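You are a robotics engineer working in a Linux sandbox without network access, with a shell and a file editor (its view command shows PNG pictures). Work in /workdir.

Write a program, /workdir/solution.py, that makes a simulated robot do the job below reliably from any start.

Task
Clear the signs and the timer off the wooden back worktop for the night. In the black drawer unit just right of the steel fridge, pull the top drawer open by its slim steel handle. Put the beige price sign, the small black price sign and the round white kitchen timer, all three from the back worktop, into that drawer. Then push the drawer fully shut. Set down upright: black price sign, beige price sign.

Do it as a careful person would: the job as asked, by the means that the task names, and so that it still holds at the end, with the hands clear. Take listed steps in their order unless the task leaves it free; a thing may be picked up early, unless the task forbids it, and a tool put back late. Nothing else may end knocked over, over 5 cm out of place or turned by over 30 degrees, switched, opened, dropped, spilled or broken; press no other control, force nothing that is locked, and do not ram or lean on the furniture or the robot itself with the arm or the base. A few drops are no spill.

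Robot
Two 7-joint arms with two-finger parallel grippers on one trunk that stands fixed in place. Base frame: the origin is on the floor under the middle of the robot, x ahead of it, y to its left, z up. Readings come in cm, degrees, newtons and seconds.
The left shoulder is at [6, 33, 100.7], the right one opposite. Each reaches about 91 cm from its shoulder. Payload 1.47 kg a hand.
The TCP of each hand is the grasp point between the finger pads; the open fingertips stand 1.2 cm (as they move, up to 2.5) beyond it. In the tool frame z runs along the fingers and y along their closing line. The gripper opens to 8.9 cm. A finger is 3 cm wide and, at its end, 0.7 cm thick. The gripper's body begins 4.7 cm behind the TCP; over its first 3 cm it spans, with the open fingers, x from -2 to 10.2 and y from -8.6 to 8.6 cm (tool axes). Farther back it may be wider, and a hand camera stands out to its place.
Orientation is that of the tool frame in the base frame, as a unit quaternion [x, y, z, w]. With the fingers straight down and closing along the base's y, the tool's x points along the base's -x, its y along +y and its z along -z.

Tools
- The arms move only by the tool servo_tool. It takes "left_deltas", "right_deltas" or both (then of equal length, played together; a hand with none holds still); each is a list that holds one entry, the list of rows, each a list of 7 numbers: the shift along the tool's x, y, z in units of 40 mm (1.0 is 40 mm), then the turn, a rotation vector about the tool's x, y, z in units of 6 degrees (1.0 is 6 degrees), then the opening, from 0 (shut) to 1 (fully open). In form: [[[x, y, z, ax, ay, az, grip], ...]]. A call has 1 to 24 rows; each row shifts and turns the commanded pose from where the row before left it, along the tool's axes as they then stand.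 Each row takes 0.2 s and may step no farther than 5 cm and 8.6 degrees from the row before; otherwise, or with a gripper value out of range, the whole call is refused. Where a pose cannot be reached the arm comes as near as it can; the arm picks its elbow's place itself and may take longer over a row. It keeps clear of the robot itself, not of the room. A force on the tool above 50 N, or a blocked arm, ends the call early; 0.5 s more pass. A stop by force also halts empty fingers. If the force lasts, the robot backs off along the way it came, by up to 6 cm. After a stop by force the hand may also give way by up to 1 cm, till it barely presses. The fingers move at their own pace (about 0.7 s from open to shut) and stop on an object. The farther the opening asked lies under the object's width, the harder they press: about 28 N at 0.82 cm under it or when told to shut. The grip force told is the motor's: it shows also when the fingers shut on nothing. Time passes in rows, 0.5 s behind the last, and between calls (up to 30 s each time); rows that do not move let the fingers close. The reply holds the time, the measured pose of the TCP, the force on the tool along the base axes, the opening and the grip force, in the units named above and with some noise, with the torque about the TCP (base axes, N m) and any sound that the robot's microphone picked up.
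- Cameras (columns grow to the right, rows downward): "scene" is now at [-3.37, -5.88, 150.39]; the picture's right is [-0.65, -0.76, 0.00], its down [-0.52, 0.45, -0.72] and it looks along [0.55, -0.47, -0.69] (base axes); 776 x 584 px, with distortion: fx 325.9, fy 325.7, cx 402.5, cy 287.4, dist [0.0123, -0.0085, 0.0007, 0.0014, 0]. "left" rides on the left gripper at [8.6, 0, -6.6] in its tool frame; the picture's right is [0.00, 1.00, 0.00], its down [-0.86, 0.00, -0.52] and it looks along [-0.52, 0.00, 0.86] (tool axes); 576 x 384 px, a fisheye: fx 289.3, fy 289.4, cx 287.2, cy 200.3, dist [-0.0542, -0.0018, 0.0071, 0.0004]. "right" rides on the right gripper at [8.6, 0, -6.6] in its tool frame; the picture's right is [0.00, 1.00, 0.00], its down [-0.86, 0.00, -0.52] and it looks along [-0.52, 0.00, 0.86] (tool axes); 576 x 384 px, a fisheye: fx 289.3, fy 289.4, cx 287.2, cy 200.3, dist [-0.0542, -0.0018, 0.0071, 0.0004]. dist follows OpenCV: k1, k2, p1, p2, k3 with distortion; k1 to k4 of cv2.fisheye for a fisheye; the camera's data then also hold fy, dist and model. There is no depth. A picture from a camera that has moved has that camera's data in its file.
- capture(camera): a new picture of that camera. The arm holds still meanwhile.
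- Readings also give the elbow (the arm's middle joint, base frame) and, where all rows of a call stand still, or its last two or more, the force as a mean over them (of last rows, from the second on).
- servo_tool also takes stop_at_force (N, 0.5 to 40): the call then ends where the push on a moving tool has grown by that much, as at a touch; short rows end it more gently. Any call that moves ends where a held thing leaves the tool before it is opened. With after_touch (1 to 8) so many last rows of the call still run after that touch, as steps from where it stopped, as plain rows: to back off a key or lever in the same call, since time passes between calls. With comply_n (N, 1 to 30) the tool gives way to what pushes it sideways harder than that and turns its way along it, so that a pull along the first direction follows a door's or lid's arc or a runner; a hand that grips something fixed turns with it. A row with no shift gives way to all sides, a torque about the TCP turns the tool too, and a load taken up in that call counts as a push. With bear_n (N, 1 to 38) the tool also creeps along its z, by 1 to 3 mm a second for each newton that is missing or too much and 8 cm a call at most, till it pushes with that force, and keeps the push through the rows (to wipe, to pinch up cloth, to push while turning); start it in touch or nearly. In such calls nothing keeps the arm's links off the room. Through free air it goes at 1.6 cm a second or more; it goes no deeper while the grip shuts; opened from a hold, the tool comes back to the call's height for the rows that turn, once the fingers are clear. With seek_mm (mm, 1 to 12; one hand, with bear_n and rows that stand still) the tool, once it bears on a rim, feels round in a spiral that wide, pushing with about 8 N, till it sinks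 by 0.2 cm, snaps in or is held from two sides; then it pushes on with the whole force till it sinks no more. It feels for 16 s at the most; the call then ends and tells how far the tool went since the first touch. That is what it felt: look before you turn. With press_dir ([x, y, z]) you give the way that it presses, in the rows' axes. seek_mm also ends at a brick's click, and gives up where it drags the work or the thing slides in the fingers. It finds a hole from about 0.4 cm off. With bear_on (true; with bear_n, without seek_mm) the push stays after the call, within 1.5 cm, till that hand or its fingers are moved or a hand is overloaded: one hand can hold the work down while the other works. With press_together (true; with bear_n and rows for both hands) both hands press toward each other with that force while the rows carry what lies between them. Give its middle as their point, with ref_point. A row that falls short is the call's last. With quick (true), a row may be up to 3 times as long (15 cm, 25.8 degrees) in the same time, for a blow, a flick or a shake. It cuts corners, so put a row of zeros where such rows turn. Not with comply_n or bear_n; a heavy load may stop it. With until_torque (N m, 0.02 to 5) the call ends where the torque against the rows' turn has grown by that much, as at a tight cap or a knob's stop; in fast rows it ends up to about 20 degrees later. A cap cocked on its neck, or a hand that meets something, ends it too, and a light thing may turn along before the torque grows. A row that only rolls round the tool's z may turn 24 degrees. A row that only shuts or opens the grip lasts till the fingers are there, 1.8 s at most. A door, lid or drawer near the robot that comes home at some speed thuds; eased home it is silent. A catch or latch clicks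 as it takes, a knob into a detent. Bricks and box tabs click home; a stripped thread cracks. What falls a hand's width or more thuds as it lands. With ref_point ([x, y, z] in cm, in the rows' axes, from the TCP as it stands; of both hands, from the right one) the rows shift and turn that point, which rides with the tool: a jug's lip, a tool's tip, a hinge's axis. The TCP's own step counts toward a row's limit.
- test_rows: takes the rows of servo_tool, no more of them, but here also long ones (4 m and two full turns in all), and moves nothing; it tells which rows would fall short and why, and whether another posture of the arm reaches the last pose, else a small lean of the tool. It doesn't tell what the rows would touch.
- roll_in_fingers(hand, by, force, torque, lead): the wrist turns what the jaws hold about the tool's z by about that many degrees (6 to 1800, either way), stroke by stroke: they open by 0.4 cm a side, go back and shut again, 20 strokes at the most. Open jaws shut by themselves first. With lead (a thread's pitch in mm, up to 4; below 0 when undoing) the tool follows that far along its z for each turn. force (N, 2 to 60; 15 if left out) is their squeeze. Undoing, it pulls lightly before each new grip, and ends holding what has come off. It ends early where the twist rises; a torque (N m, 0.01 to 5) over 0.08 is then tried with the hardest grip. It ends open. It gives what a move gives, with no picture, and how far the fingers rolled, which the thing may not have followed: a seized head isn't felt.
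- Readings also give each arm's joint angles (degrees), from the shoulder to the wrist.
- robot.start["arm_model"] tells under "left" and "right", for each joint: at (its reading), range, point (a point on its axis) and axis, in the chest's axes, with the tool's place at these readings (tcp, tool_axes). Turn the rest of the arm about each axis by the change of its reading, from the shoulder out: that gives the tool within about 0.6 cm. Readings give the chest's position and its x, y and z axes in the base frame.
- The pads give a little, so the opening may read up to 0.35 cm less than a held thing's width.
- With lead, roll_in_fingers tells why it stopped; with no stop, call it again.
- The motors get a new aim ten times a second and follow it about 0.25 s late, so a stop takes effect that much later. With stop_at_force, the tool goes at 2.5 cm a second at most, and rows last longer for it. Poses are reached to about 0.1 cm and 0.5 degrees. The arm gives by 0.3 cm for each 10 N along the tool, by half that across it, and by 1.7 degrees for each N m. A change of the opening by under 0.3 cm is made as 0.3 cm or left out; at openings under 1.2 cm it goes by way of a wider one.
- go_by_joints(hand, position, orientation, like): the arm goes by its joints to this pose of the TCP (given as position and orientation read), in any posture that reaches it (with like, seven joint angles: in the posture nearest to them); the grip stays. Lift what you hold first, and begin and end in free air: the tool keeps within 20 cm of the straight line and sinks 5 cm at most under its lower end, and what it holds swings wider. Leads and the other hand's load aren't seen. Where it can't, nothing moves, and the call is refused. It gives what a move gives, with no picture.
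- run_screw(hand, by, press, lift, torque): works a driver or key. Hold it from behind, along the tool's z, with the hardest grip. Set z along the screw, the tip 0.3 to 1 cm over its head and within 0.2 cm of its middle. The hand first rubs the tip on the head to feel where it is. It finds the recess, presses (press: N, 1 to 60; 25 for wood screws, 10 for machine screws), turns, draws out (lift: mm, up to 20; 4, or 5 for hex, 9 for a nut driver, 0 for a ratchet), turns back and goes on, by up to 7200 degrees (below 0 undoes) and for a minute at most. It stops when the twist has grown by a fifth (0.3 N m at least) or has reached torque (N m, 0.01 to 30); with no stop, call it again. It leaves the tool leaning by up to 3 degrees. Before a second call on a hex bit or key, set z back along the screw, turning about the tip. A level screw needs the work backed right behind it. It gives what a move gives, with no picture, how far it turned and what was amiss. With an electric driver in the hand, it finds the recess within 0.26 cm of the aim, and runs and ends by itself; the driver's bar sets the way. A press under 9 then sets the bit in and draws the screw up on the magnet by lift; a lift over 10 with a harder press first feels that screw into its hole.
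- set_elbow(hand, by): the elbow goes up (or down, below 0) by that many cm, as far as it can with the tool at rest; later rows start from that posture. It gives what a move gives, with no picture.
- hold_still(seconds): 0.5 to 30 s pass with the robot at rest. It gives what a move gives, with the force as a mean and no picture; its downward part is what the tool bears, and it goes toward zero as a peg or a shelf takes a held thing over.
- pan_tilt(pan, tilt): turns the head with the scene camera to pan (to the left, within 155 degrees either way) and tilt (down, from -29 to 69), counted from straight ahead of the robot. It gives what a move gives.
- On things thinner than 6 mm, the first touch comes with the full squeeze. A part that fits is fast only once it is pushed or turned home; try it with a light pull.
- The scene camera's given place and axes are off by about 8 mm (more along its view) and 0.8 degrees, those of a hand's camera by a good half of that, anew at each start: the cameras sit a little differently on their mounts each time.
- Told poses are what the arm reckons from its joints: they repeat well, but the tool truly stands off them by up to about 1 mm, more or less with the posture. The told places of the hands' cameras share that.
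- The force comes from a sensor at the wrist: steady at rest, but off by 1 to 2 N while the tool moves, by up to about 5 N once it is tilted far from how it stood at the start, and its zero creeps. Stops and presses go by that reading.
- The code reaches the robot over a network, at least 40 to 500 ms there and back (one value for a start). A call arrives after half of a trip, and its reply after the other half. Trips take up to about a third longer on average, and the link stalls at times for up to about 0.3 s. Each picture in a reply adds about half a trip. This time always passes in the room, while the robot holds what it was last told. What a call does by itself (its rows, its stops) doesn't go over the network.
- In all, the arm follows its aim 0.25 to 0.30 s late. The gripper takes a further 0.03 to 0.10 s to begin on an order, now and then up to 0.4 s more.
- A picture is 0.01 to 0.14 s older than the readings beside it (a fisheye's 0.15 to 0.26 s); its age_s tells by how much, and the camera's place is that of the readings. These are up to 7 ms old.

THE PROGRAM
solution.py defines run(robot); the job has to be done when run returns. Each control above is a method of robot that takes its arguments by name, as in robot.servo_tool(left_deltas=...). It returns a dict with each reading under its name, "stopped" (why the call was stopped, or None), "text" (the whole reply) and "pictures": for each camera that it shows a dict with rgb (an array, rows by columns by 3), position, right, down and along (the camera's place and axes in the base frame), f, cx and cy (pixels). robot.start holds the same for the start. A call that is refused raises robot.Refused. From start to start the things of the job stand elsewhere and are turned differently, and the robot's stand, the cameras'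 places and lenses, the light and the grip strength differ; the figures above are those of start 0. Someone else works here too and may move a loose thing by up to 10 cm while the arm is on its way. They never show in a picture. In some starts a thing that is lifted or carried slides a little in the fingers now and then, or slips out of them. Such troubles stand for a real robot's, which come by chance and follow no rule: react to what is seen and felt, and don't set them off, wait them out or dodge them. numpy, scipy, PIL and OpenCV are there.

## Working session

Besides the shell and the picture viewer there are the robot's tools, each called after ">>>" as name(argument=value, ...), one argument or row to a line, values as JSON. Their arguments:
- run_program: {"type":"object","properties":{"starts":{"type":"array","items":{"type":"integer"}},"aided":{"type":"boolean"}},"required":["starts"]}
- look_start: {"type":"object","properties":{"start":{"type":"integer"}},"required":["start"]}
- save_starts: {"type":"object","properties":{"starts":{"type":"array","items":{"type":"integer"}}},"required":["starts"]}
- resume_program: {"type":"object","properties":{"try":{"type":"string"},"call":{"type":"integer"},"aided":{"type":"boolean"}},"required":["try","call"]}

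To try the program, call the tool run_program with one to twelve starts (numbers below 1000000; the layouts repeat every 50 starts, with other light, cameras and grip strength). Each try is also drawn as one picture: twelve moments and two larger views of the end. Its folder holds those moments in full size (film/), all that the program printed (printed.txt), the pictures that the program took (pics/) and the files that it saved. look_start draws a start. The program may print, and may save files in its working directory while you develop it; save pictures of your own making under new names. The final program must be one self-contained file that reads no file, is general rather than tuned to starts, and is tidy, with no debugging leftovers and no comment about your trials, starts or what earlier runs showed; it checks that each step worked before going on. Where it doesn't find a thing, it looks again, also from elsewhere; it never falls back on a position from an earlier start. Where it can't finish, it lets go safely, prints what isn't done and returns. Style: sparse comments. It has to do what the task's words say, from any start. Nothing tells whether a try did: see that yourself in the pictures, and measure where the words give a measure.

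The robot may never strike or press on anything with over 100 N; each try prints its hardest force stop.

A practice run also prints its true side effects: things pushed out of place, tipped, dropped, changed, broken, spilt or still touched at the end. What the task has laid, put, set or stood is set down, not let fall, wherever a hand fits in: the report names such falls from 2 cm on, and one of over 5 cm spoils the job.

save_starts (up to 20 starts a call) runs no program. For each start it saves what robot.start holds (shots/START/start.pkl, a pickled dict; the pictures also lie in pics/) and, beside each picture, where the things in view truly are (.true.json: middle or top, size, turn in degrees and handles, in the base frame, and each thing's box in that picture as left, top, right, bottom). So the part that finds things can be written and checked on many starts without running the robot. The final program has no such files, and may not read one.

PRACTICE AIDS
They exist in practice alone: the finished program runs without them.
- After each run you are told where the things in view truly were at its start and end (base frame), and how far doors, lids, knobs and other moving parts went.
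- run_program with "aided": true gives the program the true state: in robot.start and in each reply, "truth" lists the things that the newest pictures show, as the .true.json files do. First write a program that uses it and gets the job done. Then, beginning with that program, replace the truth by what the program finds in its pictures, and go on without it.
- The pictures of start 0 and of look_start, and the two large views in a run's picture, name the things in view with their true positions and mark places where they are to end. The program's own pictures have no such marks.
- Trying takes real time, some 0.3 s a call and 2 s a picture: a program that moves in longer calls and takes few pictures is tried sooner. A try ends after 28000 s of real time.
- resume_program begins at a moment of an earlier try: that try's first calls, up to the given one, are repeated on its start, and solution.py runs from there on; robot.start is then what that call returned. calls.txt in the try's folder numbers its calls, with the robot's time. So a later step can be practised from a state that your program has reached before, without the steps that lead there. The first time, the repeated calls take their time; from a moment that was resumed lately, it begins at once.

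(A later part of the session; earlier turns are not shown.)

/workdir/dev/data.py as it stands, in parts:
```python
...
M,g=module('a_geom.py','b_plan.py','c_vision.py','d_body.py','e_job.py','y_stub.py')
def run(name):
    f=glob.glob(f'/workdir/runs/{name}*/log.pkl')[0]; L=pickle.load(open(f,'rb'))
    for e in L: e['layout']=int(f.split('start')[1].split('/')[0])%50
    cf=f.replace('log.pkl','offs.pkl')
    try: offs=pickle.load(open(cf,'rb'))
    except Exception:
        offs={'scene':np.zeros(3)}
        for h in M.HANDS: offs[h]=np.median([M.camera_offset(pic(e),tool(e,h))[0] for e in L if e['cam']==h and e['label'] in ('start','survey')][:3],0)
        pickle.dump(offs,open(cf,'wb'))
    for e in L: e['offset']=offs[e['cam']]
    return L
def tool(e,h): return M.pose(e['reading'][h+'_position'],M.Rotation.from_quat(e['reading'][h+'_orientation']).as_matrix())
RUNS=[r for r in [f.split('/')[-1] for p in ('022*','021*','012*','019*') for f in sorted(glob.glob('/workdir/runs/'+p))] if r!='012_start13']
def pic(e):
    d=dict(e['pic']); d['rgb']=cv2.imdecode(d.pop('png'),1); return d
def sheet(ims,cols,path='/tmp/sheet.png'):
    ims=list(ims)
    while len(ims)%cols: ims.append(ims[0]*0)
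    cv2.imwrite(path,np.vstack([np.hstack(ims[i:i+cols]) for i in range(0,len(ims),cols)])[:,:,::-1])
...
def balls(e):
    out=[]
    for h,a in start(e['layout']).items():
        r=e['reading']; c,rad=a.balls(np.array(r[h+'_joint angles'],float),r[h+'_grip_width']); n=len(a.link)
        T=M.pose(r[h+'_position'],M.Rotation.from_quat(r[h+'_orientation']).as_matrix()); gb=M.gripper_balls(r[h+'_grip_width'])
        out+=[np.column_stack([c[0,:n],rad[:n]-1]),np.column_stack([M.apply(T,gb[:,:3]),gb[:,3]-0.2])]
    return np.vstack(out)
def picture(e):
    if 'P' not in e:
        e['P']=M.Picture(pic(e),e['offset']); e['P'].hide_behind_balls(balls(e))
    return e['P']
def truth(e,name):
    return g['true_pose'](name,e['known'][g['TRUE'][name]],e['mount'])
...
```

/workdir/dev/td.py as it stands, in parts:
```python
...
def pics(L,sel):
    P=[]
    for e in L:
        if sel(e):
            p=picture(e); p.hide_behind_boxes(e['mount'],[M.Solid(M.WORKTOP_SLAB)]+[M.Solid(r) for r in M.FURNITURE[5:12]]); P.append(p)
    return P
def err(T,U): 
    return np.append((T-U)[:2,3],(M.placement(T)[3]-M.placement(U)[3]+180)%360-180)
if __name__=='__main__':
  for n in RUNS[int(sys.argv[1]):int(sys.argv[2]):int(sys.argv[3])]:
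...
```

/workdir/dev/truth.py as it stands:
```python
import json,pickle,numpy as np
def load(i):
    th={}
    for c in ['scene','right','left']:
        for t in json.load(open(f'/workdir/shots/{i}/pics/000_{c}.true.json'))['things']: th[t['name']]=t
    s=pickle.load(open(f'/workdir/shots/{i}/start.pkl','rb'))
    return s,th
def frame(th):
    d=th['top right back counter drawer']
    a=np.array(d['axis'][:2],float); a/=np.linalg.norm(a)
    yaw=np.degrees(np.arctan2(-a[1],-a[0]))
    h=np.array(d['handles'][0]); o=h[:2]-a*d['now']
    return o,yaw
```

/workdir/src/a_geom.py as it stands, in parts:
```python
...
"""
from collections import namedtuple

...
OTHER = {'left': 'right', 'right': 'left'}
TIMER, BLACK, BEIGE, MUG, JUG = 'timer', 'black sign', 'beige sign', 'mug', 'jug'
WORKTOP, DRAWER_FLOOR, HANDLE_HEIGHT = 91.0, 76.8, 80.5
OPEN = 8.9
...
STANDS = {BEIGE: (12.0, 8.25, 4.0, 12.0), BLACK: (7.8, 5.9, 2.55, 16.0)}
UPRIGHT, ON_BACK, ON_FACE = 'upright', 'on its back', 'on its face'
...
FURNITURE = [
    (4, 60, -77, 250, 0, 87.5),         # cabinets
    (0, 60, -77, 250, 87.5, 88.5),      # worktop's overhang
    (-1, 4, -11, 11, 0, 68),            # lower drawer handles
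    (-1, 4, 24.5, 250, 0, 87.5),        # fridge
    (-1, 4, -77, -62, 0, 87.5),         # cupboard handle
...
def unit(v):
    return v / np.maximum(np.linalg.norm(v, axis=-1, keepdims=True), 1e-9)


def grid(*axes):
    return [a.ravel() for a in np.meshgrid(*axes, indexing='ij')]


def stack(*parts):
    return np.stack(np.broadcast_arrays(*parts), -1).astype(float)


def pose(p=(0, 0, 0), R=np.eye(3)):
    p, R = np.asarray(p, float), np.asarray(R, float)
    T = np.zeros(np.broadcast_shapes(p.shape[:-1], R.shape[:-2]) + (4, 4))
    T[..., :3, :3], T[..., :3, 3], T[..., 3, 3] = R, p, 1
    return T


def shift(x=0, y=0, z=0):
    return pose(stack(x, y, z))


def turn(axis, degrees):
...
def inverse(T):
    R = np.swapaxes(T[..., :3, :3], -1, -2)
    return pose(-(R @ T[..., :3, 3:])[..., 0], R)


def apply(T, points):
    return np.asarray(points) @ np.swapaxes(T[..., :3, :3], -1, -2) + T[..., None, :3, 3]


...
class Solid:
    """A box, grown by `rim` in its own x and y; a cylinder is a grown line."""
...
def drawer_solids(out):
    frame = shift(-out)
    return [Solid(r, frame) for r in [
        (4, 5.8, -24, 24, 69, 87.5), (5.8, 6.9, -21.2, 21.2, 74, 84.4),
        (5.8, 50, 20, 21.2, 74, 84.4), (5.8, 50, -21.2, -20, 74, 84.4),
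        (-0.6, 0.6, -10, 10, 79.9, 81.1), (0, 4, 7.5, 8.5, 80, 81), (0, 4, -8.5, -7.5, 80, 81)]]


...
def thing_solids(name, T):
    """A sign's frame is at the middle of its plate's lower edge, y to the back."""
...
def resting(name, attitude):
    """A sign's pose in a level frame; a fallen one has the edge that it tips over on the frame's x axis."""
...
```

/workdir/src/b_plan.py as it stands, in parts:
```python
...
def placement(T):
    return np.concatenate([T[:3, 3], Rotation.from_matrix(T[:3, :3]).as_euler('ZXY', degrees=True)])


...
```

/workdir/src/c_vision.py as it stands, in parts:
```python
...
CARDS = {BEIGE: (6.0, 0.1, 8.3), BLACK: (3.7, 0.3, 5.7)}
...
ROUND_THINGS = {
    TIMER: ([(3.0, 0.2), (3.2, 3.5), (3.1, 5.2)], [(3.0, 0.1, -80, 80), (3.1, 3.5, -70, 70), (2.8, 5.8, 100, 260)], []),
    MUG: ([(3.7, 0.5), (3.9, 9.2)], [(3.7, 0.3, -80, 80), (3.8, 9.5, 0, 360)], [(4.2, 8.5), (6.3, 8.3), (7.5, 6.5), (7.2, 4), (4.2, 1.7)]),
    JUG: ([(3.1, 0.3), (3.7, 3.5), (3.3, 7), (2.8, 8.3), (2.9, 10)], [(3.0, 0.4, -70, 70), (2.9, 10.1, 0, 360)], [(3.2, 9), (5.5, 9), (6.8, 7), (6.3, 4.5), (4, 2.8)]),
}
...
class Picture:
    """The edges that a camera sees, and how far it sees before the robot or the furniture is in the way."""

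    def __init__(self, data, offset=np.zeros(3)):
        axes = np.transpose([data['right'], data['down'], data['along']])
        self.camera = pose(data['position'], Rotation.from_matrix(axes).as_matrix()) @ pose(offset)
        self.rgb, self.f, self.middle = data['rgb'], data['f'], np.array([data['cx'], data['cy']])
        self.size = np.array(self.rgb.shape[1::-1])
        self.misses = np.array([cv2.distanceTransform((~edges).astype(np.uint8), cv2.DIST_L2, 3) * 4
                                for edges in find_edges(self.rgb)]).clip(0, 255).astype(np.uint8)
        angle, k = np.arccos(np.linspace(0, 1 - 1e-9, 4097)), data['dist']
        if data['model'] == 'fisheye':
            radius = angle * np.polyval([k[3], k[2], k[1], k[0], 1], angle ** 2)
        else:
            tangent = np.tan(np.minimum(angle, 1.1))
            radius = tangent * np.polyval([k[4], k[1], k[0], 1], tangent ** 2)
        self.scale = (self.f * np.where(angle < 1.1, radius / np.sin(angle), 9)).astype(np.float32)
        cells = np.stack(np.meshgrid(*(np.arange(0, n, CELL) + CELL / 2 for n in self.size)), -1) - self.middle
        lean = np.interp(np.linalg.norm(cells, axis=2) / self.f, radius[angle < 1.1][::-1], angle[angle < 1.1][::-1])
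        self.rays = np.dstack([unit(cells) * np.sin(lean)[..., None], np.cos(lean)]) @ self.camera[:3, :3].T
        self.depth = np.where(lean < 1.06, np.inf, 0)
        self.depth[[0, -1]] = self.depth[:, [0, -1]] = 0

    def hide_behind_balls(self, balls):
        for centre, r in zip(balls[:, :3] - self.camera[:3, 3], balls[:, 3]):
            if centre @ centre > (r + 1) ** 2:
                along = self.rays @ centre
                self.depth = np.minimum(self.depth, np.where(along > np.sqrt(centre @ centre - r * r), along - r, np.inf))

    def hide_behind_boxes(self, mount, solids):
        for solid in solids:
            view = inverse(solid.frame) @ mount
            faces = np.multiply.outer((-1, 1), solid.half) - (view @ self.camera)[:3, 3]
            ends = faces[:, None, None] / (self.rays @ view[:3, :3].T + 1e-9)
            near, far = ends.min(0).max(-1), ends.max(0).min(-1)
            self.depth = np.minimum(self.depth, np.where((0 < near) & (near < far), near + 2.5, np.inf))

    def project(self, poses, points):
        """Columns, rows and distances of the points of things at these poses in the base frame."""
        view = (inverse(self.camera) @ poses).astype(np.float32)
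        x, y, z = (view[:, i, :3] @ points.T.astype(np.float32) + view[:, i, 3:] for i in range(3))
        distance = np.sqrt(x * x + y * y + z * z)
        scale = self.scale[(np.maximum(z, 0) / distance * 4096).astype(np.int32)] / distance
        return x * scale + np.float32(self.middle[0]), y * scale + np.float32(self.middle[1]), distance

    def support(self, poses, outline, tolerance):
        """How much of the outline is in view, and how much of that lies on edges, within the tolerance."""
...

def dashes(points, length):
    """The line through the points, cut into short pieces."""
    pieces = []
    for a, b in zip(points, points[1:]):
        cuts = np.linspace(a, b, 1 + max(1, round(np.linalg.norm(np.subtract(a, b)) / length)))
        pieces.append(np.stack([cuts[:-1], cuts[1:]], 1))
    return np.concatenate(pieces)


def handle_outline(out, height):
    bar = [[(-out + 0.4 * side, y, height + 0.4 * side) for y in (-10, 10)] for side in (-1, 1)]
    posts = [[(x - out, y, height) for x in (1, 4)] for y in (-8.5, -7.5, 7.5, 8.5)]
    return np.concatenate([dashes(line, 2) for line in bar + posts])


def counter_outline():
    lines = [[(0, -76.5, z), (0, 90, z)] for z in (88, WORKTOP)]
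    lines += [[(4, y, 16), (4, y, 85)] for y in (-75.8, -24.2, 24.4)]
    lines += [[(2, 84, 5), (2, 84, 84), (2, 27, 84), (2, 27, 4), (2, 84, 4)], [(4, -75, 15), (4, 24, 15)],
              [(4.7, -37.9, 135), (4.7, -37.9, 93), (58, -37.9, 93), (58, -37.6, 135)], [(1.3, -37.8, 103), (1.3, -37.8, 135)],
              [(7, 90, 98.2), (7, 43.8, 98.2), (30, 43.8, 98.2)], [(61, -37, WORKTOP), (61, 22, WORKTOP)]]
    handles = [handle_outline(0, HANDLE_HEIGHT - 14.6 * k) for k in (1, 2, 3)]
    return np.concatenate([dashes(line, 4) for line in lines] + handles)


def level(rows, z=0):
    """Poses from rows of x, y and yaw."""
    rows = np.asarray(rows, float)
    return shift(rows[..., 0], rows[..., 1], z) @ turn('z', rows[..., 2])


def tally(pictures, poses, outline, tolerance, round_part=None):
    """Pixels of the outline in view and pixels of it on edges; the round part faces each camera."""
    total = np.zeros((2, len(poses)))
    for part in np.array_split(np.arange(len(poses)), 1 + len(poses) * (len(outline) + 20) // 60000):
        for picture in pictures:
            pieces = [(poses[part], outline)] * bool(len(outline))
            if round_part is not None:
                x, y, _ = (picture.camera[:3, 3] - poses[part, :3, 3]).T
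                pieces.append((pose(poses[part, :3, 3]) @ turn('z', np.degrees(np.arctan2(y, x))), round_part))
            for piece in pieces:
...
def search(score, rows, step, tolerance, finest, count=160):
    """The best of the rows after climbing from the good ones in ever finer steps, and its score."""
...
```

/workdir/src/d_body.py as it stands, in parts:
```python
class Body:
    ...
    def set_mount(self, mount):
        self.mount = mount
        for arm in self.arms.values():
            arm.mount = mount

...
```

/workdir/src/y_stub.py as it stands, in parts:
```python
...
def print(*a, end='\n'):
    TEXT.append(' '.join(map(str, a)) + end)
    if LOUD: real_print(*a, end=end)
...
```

View /tmp/sheet.png

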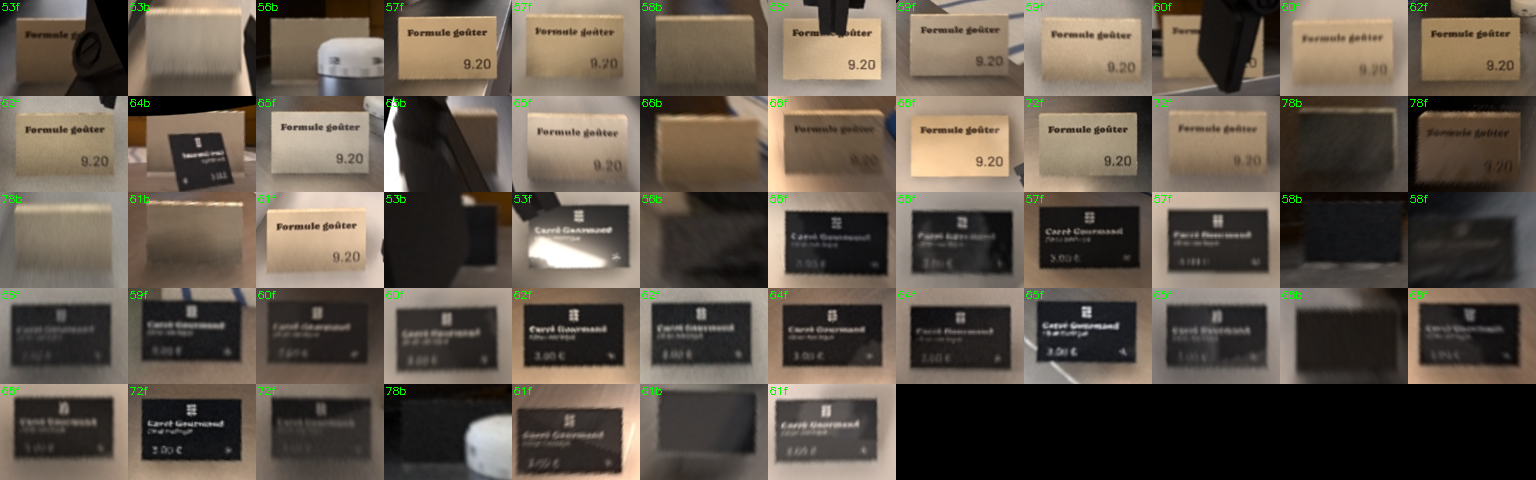

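```bash
cd /workdir/dev; cat > te.py <<'E'
from td import *
def sides(name,k=7):
    h,lo,hi=M.CARDS[name]; c=M.apply(M.turn('x',-M.STANDS[name][3]),M.stack((-h,h,h,-h,-h),0,(lo,lo,hi,hi,lo)))
    S=[M.dashes(c[i:i+2],hi/k) for i in range(4)]
    B=[]
    for i in range(4):
        a,b=c[i],c[i+1]; d=M.unit(b-a); B.append(np.concatenate([M.dashes([b+d*.7,b+d*(.7+hi*.33)],hi/6),M.dashes([a-d*.7,a-d*(.7+hi*.33)],hi/6)]))
    O=np.concatenate(S+B); idx=np.repeat(np.arange(8),[len(x) for x in S+B]); return O,np.eye(8,dtype=np.float32)[idx]
def parts(P,poses,O,W,tol):
    s=np.zeros((len(P),len(poses),8),np.float32); m=s.copy()
    for part in np.array_split(np.arange(len(poses)),1+len(poses)//1500):
        for i,p in enumerate(P):
            a,b=p.support(poses[part],O,tol); s[i,part]=a@W; m[i,part]=(a*b)@W
    return s,m
def v0(s,m): return (m-.4*s)[...,:4].sum((0,2))
def v1(s,m): return v0(s,m)-1.5*(m-.2*s)[...,4:].sum((0,2))
def v2(s,m):
    e=(m-.3*s)[...,:4].sum(0); return np.minimum(e[:,0]+e[:,2],1.5*(e[:,1]+e[:,3]))+np.minimum((e[:,0]+e[:,2])/1.5,e[:,1]+e[:,3])
def v3(s,m):
    fb=m[...,4:]/(s[...,4:]+3); return (m[...,:4]*(1-fb)-.3*s[...,:4]).sum((0,2))
def v4(s,m):
    fb=m[...,4:]/(s[...,4:]+3); e=(m[...,:4]*(1-fb)-.25*s[...,:4]).sum(0); return np.minimum(e[:,0]+e[:,2],1.5*(e[:,1]+e[:,3]))+np.minimum((e[:,0]+e[:,2])/1.5,e[:,1]+e[:,3])
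def v5(s,m):
    S=s[...,:4].sum(2); f=m[...,:4].sum(2)/(S+1); return (S*(f**2-.15)).sum(0)
def v6(s,m):
    fb=m[...,4:]/(s[...,4:]+3);S=s[...,:4].sum(2); f=(m[...,:4]*(1-fb)).sum(2)/(S+1); return (S*(f**2-.1)).sum(0)
V=[v0,v1,v2,v3,v4,v5,v6]
if __name__=='__main__':
  for n in RUNS[int(sys.argv[1]):int(sys.argv[2]):int(sys.argv[3])]:
    L=run(n); S=[e for e in L if e['label']=='survey']; P=pics(S,lambda e:True); inv=M.inverse(S[0]['mount'])
    for name in (M.BEIGE,M.BLACK):
        O,W=sides(name); T=truth(S[-1],name); out=[]
        rows=M.stack(*M.grid(np.arange(2,41,1.5),np.arange(-37,40,1.5),np.arange(0,360,12))); far=np.hypot(*(rows[:,:2]-T[:2,3]).T)>5
        s0,m0=parts(P,inv@M.level(rows,91),O,W,.8)
        for f in V:
            first=f(s0,m0)
            def mk(v):
                return lambda r,tol: v if tol==.8 else f(*parts(P,inv@M.level(r,91),O,W,tol))
            row,v=M.search(mk(first),rows,(1.5,1.5,12),.8,.15); row2,v2_=M.search(mk(first[far]),rows[far],(1.5,1.5,12),.8,.15)
            e=err(M.level(row),T); out.append('%s%4.0f %.2f'%('!' if np.abs(e/(1,1,10)).max()>1 else ' ',v,v2_/v))
        print(n[-7:],name[:5],'|'.join(out),flush=True)
E
export OMP_NUM_THREADS=1 OPENBLAS_NUM_THREADS=1; (python3 te.py 0 13 2 > /tmp/a1.txt 2>&1 & python3 te.py 1 13 2 > /tmp/a2.txt 2>&1; wait); cat /tmp/a1.txt /tmp/a2.txt | sort -k2,2 -s
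```

```text
start53 beige   574 0.71|  712 0.25|  518 0.32|  657 0.20|  485 0.25|  734 0.65|  727 0.13
start57 beige   490 0.59|  621 0.30|  614 0.19|  574 0.20|  600 0.19|  583 0.65|  575 0.14
start59 beige   507 0.76|  594 0.26|  656 0.24|  536 0.25|  604 0.28|  603 0.76|  499 0.20
start62 beige   535 0.23|  706 0.26|  666 0.27|  654 0.29|  668 0.24|  663 0.25|  651 0.20
start65 beige   413 0.83|  569 0.27|  487 0.48|  510 0.20|  504 0.29|  515 0.74|  539 0.18
start72 beige   566 0.61|  701 0.40|  690 0.14|  634 0.39|  677 0.20|  711 0.54|  655 0.33
start61 beige   370 0.80|  416 0.42|  490 0.40|  378 0.36|  413 0.23|  438 0.96|  341 0.29
start56 beige   435 0.71|  536 0.23|  483 0.33|  490 0.19|  412 0.26|  530 0.65|  511 0.21
start58 beige   446 0.70|  536 0.27|  574 0.23|  494 0.23|  529 0.21|  532 0.68|  506 0.18
start60 beige   393 0.66|  515 0.32|  497 0.36|  483 0.23|  520 0.23|  462 0.85|  483 0.18
start64 beige   362 0.84|  472 0.31|  367 0.65|  419 0.25|  350 0.39|  415 0.84|  380 0.28
start66 beige   428 0.73|  426 0.33|  513 0.21|  382 0.24|  406 0.23|  508 0.63|  342 0.22
start78 beige   270 0.57|  288 0.46|  304 0.46|  261 0.41|  277 0.30|  327 0.77|  246 0.30
start53 black   261 0.72|  326 0.56|  253 0.53|  297 0.54|  206 0.80|  324 0.72|  300 0.41
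start57 black   356 0.59|  413 0.50|  406 0.58|  371 0.43|  364 0.49|  444 0.53|  375 0.37
start59 black   315 0.68|  332 0.55|  388 0.60|  297 0.58|  334 0.53|  400 0.61|  303 0.44
start62 black   488 0.45|  596 0.33|  476 0.56|  536 0.30|  466 0.37|  646 0.36|  617 0.18
start65 black   282 0.67|  284 0.45|  349 0.38|  273 0.38|  297 0.38|  326 0.68|  252 0.35
start72 black   495 0.50|  576 0.34|  479 0.61|  522 0.31|  375 0.48|  655 0.42|  578 0.22
start61 black   362 0.49|  417 0.29|  377 0.34|  387 0.24|  310 0.34|  443 0.61|  398 0.21
start56 black   277 0.38|  309 0.57|  329 0.53|  295 0.50|  245 0.70|  322 0.34|  283 0.43
start58 black   226 0.47|  234 0.66|  300 0.33|  224 0.52|  234 0.50|  265 0.57|  204 0.48
start60 black   235 0.83|  349 0.43|  303 0.71|  304 0.43|  333 0.41|  318 0.69|  327 0.32
start64 black   339 0.32|  400 0.40|  402 0.32|  369 0.39|  352 0.38|  433 0.33|  398 0.23
start66 black   317 0.44|  324 0.51|  291 0.71|  300 0.49|  205 0.73|  396 0.46|  291 0.41
start78 black   184 0.62|  220 0.89|  199 0.83|  198 0.87|! 183 1.00|  204 0.61|  174 0.83
```

```bash
cd /workdir/dev; cat > tn.py <<'E'
from data import *
ims=[]
lab=sys.argv[1]
for n in RUNS[:13]:
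    for e in run(n):
        if e['label'] in (lab+' beige sign',lab+' black sign'):
            im=cv2.resize(pic(e)['rgb'],(384,256),interpolation=cv2.INTER_AREA); cv2.putText(im,n[-2:]+e['label'],(1,14),0,.5,(0,255,0)); ims.append(im)
print(len(ims)); sheet(ims[:30],5)
E
python3 tn.py near
```

```text
27
```

View /tmp/sheet.png

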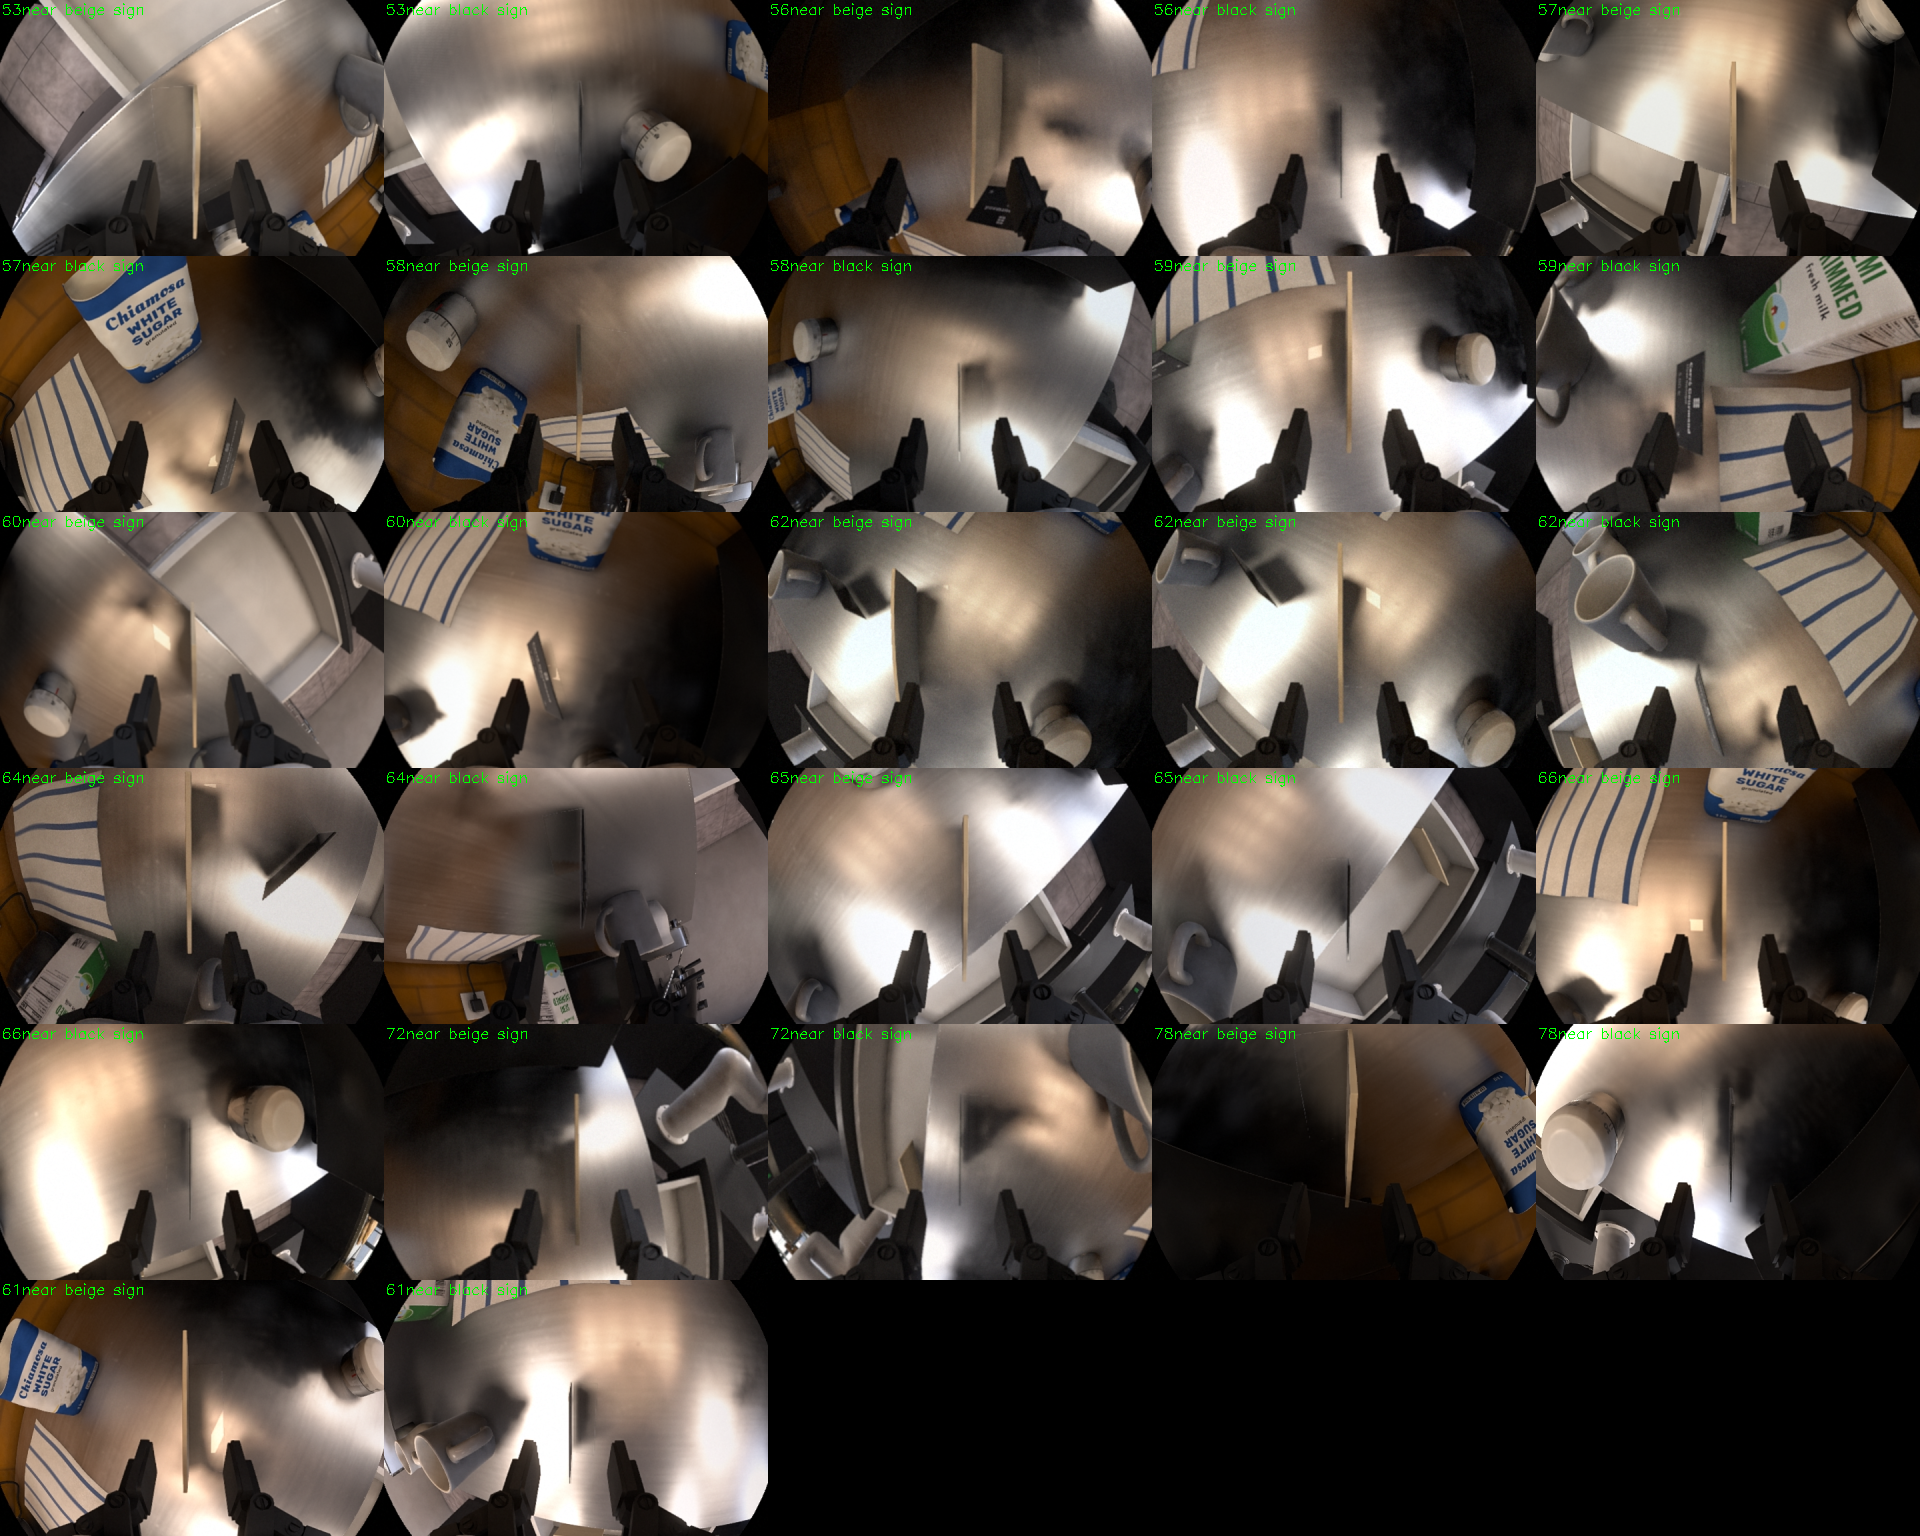

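```bash
cd /workdir; grep -h -E "^(stroke|home|drawer felt)" runs/022_*/notes.txt | head -50; python3 - <<'E'
s=open('src/c_vision.py').read()
i=s.index('def dashes'); head=s[:i]
head=head.replace('''    def hide_behind_boxes(self, mount, solids):
        for solid in solids:
            view = inverse(solid.frame) @ mount
            faces = np.multiply.outer((-1, 1), solid.half) - (view @ self.camera)[:3, 3]
            ends = faces[:, None, None] / (self.rays @ view[:3, :3].T + 1e-9)
            near, far = ends.min(0).max(-1), ends.max(0).min(-1)
            self.depth = np.minimum(self.depth, np.where((0 < near) & (near < far), near + 2.5, np.inf))
''','''    def without(self, solids, grown=0.0, behind=2.5):
        """The same picture, blind to what lies this far behind the solids."""
        picture = copy.copy(self)
        for solid in solids:
            view = inverse(solid.frame) @ self.mount
            faces = np.multiply.outer((-1, 1), solid.half + (solid.rim, solid.rim, 0) + grown) - (view @ self.camera)[:3, 3]
            ends = faces[:, None, None] / (self.rays @ view[:3, :3].T + 1e-9)
            near, far = ends.min(0).max(-1), ends.max(0).min(-1)
            picture.depth = np.minimum(picture.depth, np.where((0 < near) & (near < far), near + behind, np.inf))
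        return picture
''')
head=head.replace("view = (inverse(self.camera) @ poses)","view = (inverse(self.mount @ self.camera) @ poses)")
head=head.replace("def __init__(self, data, offset=np.zeros(3)):","def __init__(self, data, offset=np.zeros(3), mount=np.eye(4)):")
head=head.replace("        self.rgb, self.f,","        self.mount = mount\n        self.rgb, self.f,")
head=head.replace("at these poses in the base frame","at these poses")
tail='''def dashes(points, length):
    """The line through the points, cut into short pieces."""
    pieces = []
    for a, b in zip(points, points[1:]):
        cuts = np.linspace(a, b, 1 + max(1, round(np.linalg.norm(np.subtract(a, b)) / length)))
        pieces.append(np.stack([cuts[:-1], cuts[1:]], 1))
    return np.concatenate(pieces)


def arc(radius, z, start=0, end=360, length=1.0):
    angle = np.radians(np.linspace(start, end, 1 + round(np.radians(end - start) * radius / length)))
    return dashes(stack(radius * np.cos(angle), radius * np.sin(angle), z), 2 * length)


class Outline:
    """Edges to look for, and the share of them that a wrong place matches by chance."""

    def __init__(self, pieces, chance=0.32):
        self.edges, self.chance = np.concatenate(pieces), chance

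    def fit(self, picture, poses, tolerance):
        """Pixels of the outline in view, and how many of them lie on edges."""
        seen, match = picture.support(poses, self.edges, tolerance)
        return seen.sum(1), (seen * match).sum(1)

    def evidence(self, pictures, poses, tolerance):
        total = np.zeros(len(poses))
        for part in np.array_split(np.arange(len(poses)), 1 + len(poses) * len(self.edges) // 50000):
            for picture in pictures:
                seen, matched = self.fit(picture, poses[part], tolerance)
                total[part] += matched ** 2 / (seen + 1) - self.chance ** 2 * seen
        return total

    def quality(self, pictures, T, tolerance):
        """Pixels of the outline in view, and the share of them on edges."""
        seen, matched = np.sum([self.fit(picture, T[None], tolerance) for picture in pictures], 0)[:, 0]
        return seen, matched / (seen + 1)


class RoundOutline(Outline):
    """A round body, which looks alike from all sides, perhaps with a handle."""

    def __init__(self, side, arcs, handle):
        super().__init__([dashes([(0, sign * r, z) for r, z in side], 1.0) for sign in (-1, 1)] + [arc(*a) for a in arcs])
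        self.handle = handle and Outline([dashes([(r, 0, z) for r, z in handle], 1.0)])

    def fit(self, picture, poses, tolerance):
        x, y, _ = apply(inverse(poses), (picture.mount @ picture.camera)[None, :3, 3])[:, 0].T
        body = super().fit(picture, poses @ turn('z', np.degrees(np.arctan2(y, x))), tolerance)
        return np.add(body, self.handle.fit(picture, poses, tolerance)) if self.handle else body


class CardOutline(Outline):
    """A sign's card; an edge that runs on past the corners belongs to something else."""

    def __init__(self, name):
        half, low, high = CARDS[name]
        corners = apply(turn('x', -STANDS[name][3]), stack((-half, half, half, -half), 0, (low, low, high, high)))
        cuts = np.concatenate([np.linspace(0, 1, 9)[:-1], np.array([-2.7, -1.7, 8.7, 9.7]) / 8])[:, None] + (0, 1 / 8)
        super().__init__([a + cuts[..., None] * (b - a) for a, b in zip(corners, np.roll(corners, -1, 0))])
        self.top = Outline([dashes(corners[2:], 0.7)])

    def fit(self, picture, poses, tolerance):
        seen, match = (a.reshape(len(poses), 4, -1) for a in picture.support(poses, self.edges, tolerance))
        matched = seen * match
        runs_on = matched[..., 8:].sum(2) / (seen[..., 8:].sum(2) + 3)
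        return seen[..., :8].sum((1, 2)), (matched[..., :8].sum(2) * (1 - runs_on)).sum(1)


def handle_edges(out, height):
    bar = [[(-out + 0.4 * side, y, height + 0.4 * side) for y in (-10, 10)] for side in (-1, 1)]
    posts = [[(x - out, y, height) for x in (1, 4)] for y in (-8.5, -7.5, 7.5, 8.5)]
    return [dashes(line, 2) for line in bar + posts]


def counter_edges():
    lines = [[(0, -76.5, z), (0, 90, z)] for z in (88, WORKTOP)]
    lines += [[(4, y, 16), (4, y, 85)] for y in (-75.8, -24.2, 24.4)]
    lines += [[(2, 84, 5), (2, 84, 84), (2, 27, 84), (2, 27, 4), (2, 84, 4)], [(4, -75, 15), (4, 24, 15)],
              [(4.7, -37.9, 135), (4.7, -37.9, 93), (58, -37.9, 93), (58, -37.6, 135)], [(1.3, -37.8, 103), (1.3, -37.8, 135)],
              [(7, 90, 98.2), (7, 43.8, 98.2), (30, 43.8, 98.2)], [(61, -37, WORKTOP), (61, 22, WORKTOP)]]
    return [dashes(line, 4) for line in lines] + [e for k in (1, 2, 3) for e in handle_edges(0, HANDLE_HEIGHT - 14.6 * k)]


def finger_edges():
    pad = OPEN / 2
    edge = dashes([(-1.42, pad, -1.9), (-1.42, pad, 1.2), (1.46, pad, 1.2), (1.5, 5.16, 1.2), (1.5, 5.3, -1.7)], 0.4)
    screw = apply(shift(1.5, 5.47, -3.3) @ turn('y', 90), arc(0.48, 0, length=0.35))
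    return [part * (1, side, 1) for part in (edge, screw) for side in (-1, 1)]


OUTLINES = {**{name: CardOutline(name) for name in CARDS}, **{name: RoundOutline(*ROUND_THINGS[name]) for name in ROUND_THINGS}}
COUNTER, FINGERS = Outline(counter_edges(), 0.5), Outline(finger_edges())
HANDLE = Outline(handle_edges(0, HANDLE_HEIGHT))


def level(rows, z=0):
    """Poses from rows of x, y and yaw."""
    rows = np.asarray(rows, float)
    return shift(rows[..., 0], rows[..., 1], z) @ turn('z', rows[..., 2])


def search(score, rows, step, tolerance, finest, count=160):
    """The best of the rows after climbing from the good ones in ever finer steps, and its score."""
    step = np.array(step, float)
    moves = stack(*grid(*[(0, -1, 1) if s else (0,) for s in step]))
    values = score(rows, tolerance)
    for _ in range(8):
        order = np.argsort(-values)
        unlike = np.unique(np.round(rows[order] / np.where(step, 1.5 * step, 1)), axis=0, return_index=True)[1]
        rows = rows[order[np.sort(unlike)[:count]]]
        step, tolerance, count = 0.6 * step, max(0.7 * tolerance, finest), max(count // 2, 3)
        trials = rows[:, None] + moves * step
        values = score(trials.reshape(-1, len(step)), tolerance).reshape(len(rows), -1)
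        rows, values = trials[np.arange(len(rows)), values.argmax(1)], values.max(1)
    return rows[values.argmax()], values.max()


def camera_offset(picture, tool):
    """How far a hand camera sits off its told place, judged by where it sees the open fingers."""
    def score(rows, tolerance):
        poses = picture.mount @ pose(-rows @ picture.camera[:3, :3].T) @ tool
        return FINGERS.evidence([picture], poses, tolerance) - 12 * (rows ** 2).sum(1)

    return search(score, stack(*grid(*[np.linspace(-1.5, 1.5, 11)] * 3)), (0.3, 0.3, 0.3), 0.15, 0.02, 60)[0]


Sighting = namedtuple('Sighting', 'pose score seen share')


def locate(name, pictures, places, attitude=UPRIGHT):
    """The pose near one of the places, rows of x, y and z, that fits the pictures best."""
    lying = np.eye(4)
    if name in STANDS:
        lying = resting(name, attitude)
        lying = shift(y=-apply(lying, OUTLINES[name].edges[:, 0])[:, 1].mean()) @ lying
    turns = {BEIGE: 30, BLACK: 24, TIMER: 1}.get(name, 8)
    index, yaw = grid(np.arange(len(places)), np.arange(turns) * 360 / turns)
    rows = stack(places[index, 0], places[index, 1], yaw, places[index, 2])

    def score(rows, tolerance):
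        return OUTLINES[name].evidence(pictures, level(rows, rows[:, 3]) @ lying, tolerance)

    row, value = search(score, rows, (1.5, 1.5, 360 / turns % 360, 0), 0.8, 0.15)
    T = level(row, row[3]) @ lying
    return Sighting(T, value, *OUTLINES[name].quality(pictures, T, 0.15))
'''
open('src/c_vision.py','w').write(head+tail)
s=open('src/a_geom.py').read()
s=s.replace('from collections import namedtuple','import copy\nfrom collections import namedtuple')
open('src/a_geom.py','w').write(s)
s=open('dev/data.py').read()
s=s.replace("M.camera_offset(pic(e),tool(e,h))[0]","M.camera_offset(M.Picture(pic(e)),tool(e,h))").replace("M.Picture(pic(e),e['offset'])","M.Picture(pic(e),e['offset'],e['mount'])")
s+='''
def out_of(e): return e['known'][g['DRAWER']]['now']
def err(T,U): return np.append((T-U)[:2,3],(M.placement(T)[3]-M.placement(U)[3]+180)%360-180)
def blind(e): return picture(e).without([M.Solid(M.WORKTOP_SLAB)]+[M.Solid(r) for r in M.FURNITURE[5:12]]+M.drawer_solids(out_of(e))[:4])
def known(e): return {k:truth(e,k) for k in g['TRUE'] if g['TRUE'][k] in e['known']}
def solids(e,name): return [s for k,T in known(e).items() if k!=name for s in M.thing_solids(k,T)]
'''
open('dev/data.py','w').write(s)
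E
cd dev; cat > tc.py <<'E'
from data import *
from truth import load,frame
for i in map(int,sys.argv[1:]):
    st,th=load(i); o,yaw=frame(th); true=M.inverse(M.pose((*o,0))@M.turn('z',yaw)); tr=M.placement(true)[[0,1,3]]
    e=dict(layout=i,reading=st); B=balls(e); P=[M.Picture(d) for c,d in st['pictures'].items()]
    for p in P: p.hide_behind_balls(B)
    t=time.time(); out=[]
    rows=M.stack(*M.grid(np.arange(-80,-30,5),np.arange(-50,61,5),np.arange(-66,67,3)))
    first=M.COUNTER.evidence(P,M.inverse(M.level(rows)),3.0); far=np.abs((rows-tr)/(20,25,15)).max(1)>1
    for sel in (far|True,far):
        def score(r,tol): return first[sel] if tol==3 else M.COUNTER.evidence(P,M.inverse(M.level(r)),tol)
        row,v=M.search(score,rows[sel],(5,5,3),3.0,1.0)
        out.append('%s v %.0f q %.0f %.2f'%((row-tr).round(1),v,*M.COUNTER.quality(P,M.inverse(M.level(row)),1.0)))
    print(i,tr.round(),*out,round(time.time()-t,1),flush=True)
E
export OMP_NUM_THREADS=1 OPENBLAS_NUM_THREADS=1; (python3 tc.py $(seq 0 14) > /tmp/a1.txt 2>&1 & python3 tc.py $(seq 15 29) > /tmp/a2.txt 2>&1; wait); cat /tmp/a1.txt /tmp/a2.txt
```

```text
stroke [2.7 3.8 0. ] 1.15
drawer felt 28.83 true 28.79
stroke [-5.2 -2.3  1. ] 1.12
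drawer felt 14.52 true 14.51
stroke [2.  3.1 0. ] 1.12
home [-15.6  -5.1   5.3] 1.12
drawer felt -0.02 true 0.0
stroke [4.5 1.2 1.4] 1.16
drawer felt 28.71 true 28.63
stroke [-3.9 -1.3  1.2] 1.16
drawer felt 9.71 true 9.66
stroke [ 3.7 -1.8  0.4] 1.12
home [-13.7 -10.8   5.5] 1.12
drawer felt -0.06 true 0.0
stroke [ 3.9 -3.8 -0.2] 1.16
drawer felt 28.79 true 28.72
stroke [-4.1  2.9  2.1] 1.12
drawer felt 9.77 true 9.73
stroke [ 0.4 -0.7 -2.3] 1.12
home [-13.4  -6.    0.5] 1.12
drawer felt -0.06 true -0.0
stroke [ 4.1  2.4 -1.7] 1.15
drawer felt 28.81 true 28.89
stroke [-3.7  3.1  2.8] 1.15
drawer felt 5.07 true 5.04
stroke [13.9  4.5 -1.3] 1.12
home [-14.8  -8.4   4.5] 1.12
drawer felt 0.01 true 0.0
stroke [ 4.  -0.4 -0.2] 1.15
drawer felt 27.41 true 27.4
stroke [-2.3 -0.2 -0.1] 1.15
drawer felt 13.8 true 13.84
stroke [ 4.6 -3.  -0.3] 1.13
home [-15.6  -2.7   0.1] 1.13
drawer felt -0.03 true -0.0
stroke [4.8 0.7 2.6] 1.15
drawer felt 28.76 true 28.74
stroke [-4.2 -0.6  1. ] 1.12
drawer felt 9.79 true 9.77
stroke [13.1 10.6 -0.3] 1.12
home [-13.4  -3.7   4.1] 1.12
drawer felt 0.02 true 0.0
stroke [ 4.1 -3.9  5.1] 1.15
drawer felt 28.64 true 28.63
stroke [-3.6 -3.6  3.1] 1.15
drawer felt 5.06 true 5.07
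stroke [ 9.8  0.2 -0.4] 1.15
home [-12.6   4.    0.1] 1.15
drawer felt -0.03 true 0.0
stroke [4.  1.1 0. ] 1.15
0 [-57. -19.  45.] [ 0.1 -0.6 -0.6] v 4705 q 8382 0.90 [-0.1 49.5 -0.3] v 762 q 7154 0.60 1.2
1 [-47.  -4.  -0.] [ 0.  -0.  -0.1] v 5128 q 10255 0.87 [ 0.4 31.2  0.6] v 984 q 9957 0.59 1.1
2 [-62.  -9.  -0.] [ 0.6 -0.2 -0.2] v 3861 q 9698 0.78 [ 0.4 48.9  0.1] v 494 q 8881 0.55 1.1
3 [-57. -14.  -0.] [ 0.2 -0.1 -0. ] v 4395 q 9542 0.84 [  1.  -18.6   1.5] v 668 q 9218 0.57 1.3
4 [-52. -14.  -0.] [-0.5 -0.3 -0.1] v 4764 q 10024 0.85 [ -0.3 -18.8   0.2] v 1262 q 9453 0.62 1.3
5 [-57. -19.  -0.] [ 0.3 -1.3  0.5] v 5419 q 9925 0.89 [  0.5 -18.6   0.7] v 1676 q 9100 0.66 1.3
6 [-62. -19.  -0.] [ 1.4 -0.3  0.1] v 5117 q 8862 0.91 [  1.6 -18.6   0.3] v 1058 q 8700 0.61 1.2
7 [-52.   1.  -0.] [ 0.6 -0.9  0. ] v 5587 q 9886 0.90 [  0.7 -19.6   0. ] v 1270 q 9675 0.62 1.1
8 [-52.  -9.  -0.] [ 0.3  1.  -0.1] v 4740 q 9691 0.86 [  0.2 -18.6   0.3] v 770 q 9594 0.56 1.1
9 [-62. -14.  45.] [ 0.3  0.4 -0.5] v 3992 q 7440 0.89 [  0.7 -18.6   0.4] v 948 q 7916 0.60 1.2
10 [-57. -14.  -0.] [ 0.2 -0.1 -0.2] v 4792 q 9691 0.86 [  0.7 -18.6   0.4] v 1114 q 9409 0.61 1.3
11 [-57. -14.  -0.] [-0.1 -1.  -0. ] v 6035 q 10181 0.92 [  0.2 -18.6   0.2] v 1548 q 9557 0.64 1.1
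12 [-57.  -9.  -0.] [0.3 0.4 0.5] v 5781 q 9914 0.91 [  0.4 -18.6   0.8] v 1297 q 9571 0.62 1.3
13 [-62. -19.  -0.] [ 0.4  0.6 -0.1] v 4834 q 9197 0.88 [  0.8 -20.2   0.4] v 806 q 8884 0.58 1.2
14 [-57.  -9.  -0.] [-0.6 -0.4  0.4] v 3900 q 9663 0.80 [ -0.1 -18.6   1. ] v 469 q 8949 0.55 1.3
15 [-62. -19.  -0.] [ 1.   0.4 -0.3] v 3905 q 9135 0.80 [ 0.7 50.8 -0.6] v 589 q 8706 0.56 1.2
16 [-57. -14.  -0.] [-0.2  0.1 -0.1] v 5478 q 9758 0.90 [ 0.  32.7  0. ] v 1128 q 10006 0.60 1.3
17 [-47.  36. -45.] [-0.1 -0.5  0.2] v 4511 q 8109 0.90 [ -0.1 -18.6   0.8] v 1104 q 7959 0.62 1.3
18 [-57.  16.  -0.] [ 1.   0.3 -0.2] v 4237 q 9861 0.82 [  0.6 -18.6   3.1] v 488 q 9826 0.55 1.2
19 [-57. -19.  45.] [-0.4  2.1 -0.2] v 2180 q 8077 0.70 [ -0.  -32.4  -1.8] v 94 q 7931 0.50 1.2
20 [-57. -14.  -0.] [-0.6 -0.5  0.2] v 4387 q 9842 0.83 [ -0.2 -18.6   0.5] v 661 q 9395 0.56 1.2
21 [-52.  -9.  -0.] [ 0.5  0.1 -0.3] v 5588 q 9816 0.90 [  0.7 -20.7  -0.5] v 944 q 8955 0.60 1.1
22 [-52. -19.  45.] [ 1.3 -1.   0.7] v 4406 q 9055 0.86 [ 1.2 31.6  1. ] v 1370 q 7245 0.66 1.2
23 [-42.   1.  -0.] [0.7 0.3 0. ] v 4902 q 9894 0.86 [  0.8 -19.6   0.4] v 1642 q 9612 0.64 1.2
24 [-57.  -9.  -0.] [ 0.3 -0.1  0. ] v 3966 q 9722 0.80 [ 0.8 31.3  1.4] v 485 q 9749 0.55 1.2
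25 [-57.  -9.  -0.] [-0.   0.2  0.1] v 5303 q 8852 0.92 [ 0.  50.4  0. ] v 621 q 8107 0.57 1.2
26 [-52. -14.  -0.] [-0.1  0.7  0.2] v 5894 q 10147 0.91 [  0.1 -18.6   0.5] v 1283 q 9604 0.62 1.3
27 [-52.  -9.  -0.] [ 0.2 -0.4  0.5] v 4053 q 10439 0.78 [  0.1 -18.7   0.9] v 708 q 9934 0.56 1.2
28 [-57. -14.  45.] [ 0.3  1.2 -0.6] v 3803 q 7881 0.85 [ 0.1 33.6 -0.6] v 952 q 6374 0.63 1.3
29 [-52.  -9.  -0.] [ 0.1 -0.  -0. ] v 6226 q 10687 0.91 [  0.1 -18.6  -0.1] v 1443 q 10226 0.63 1.3
```

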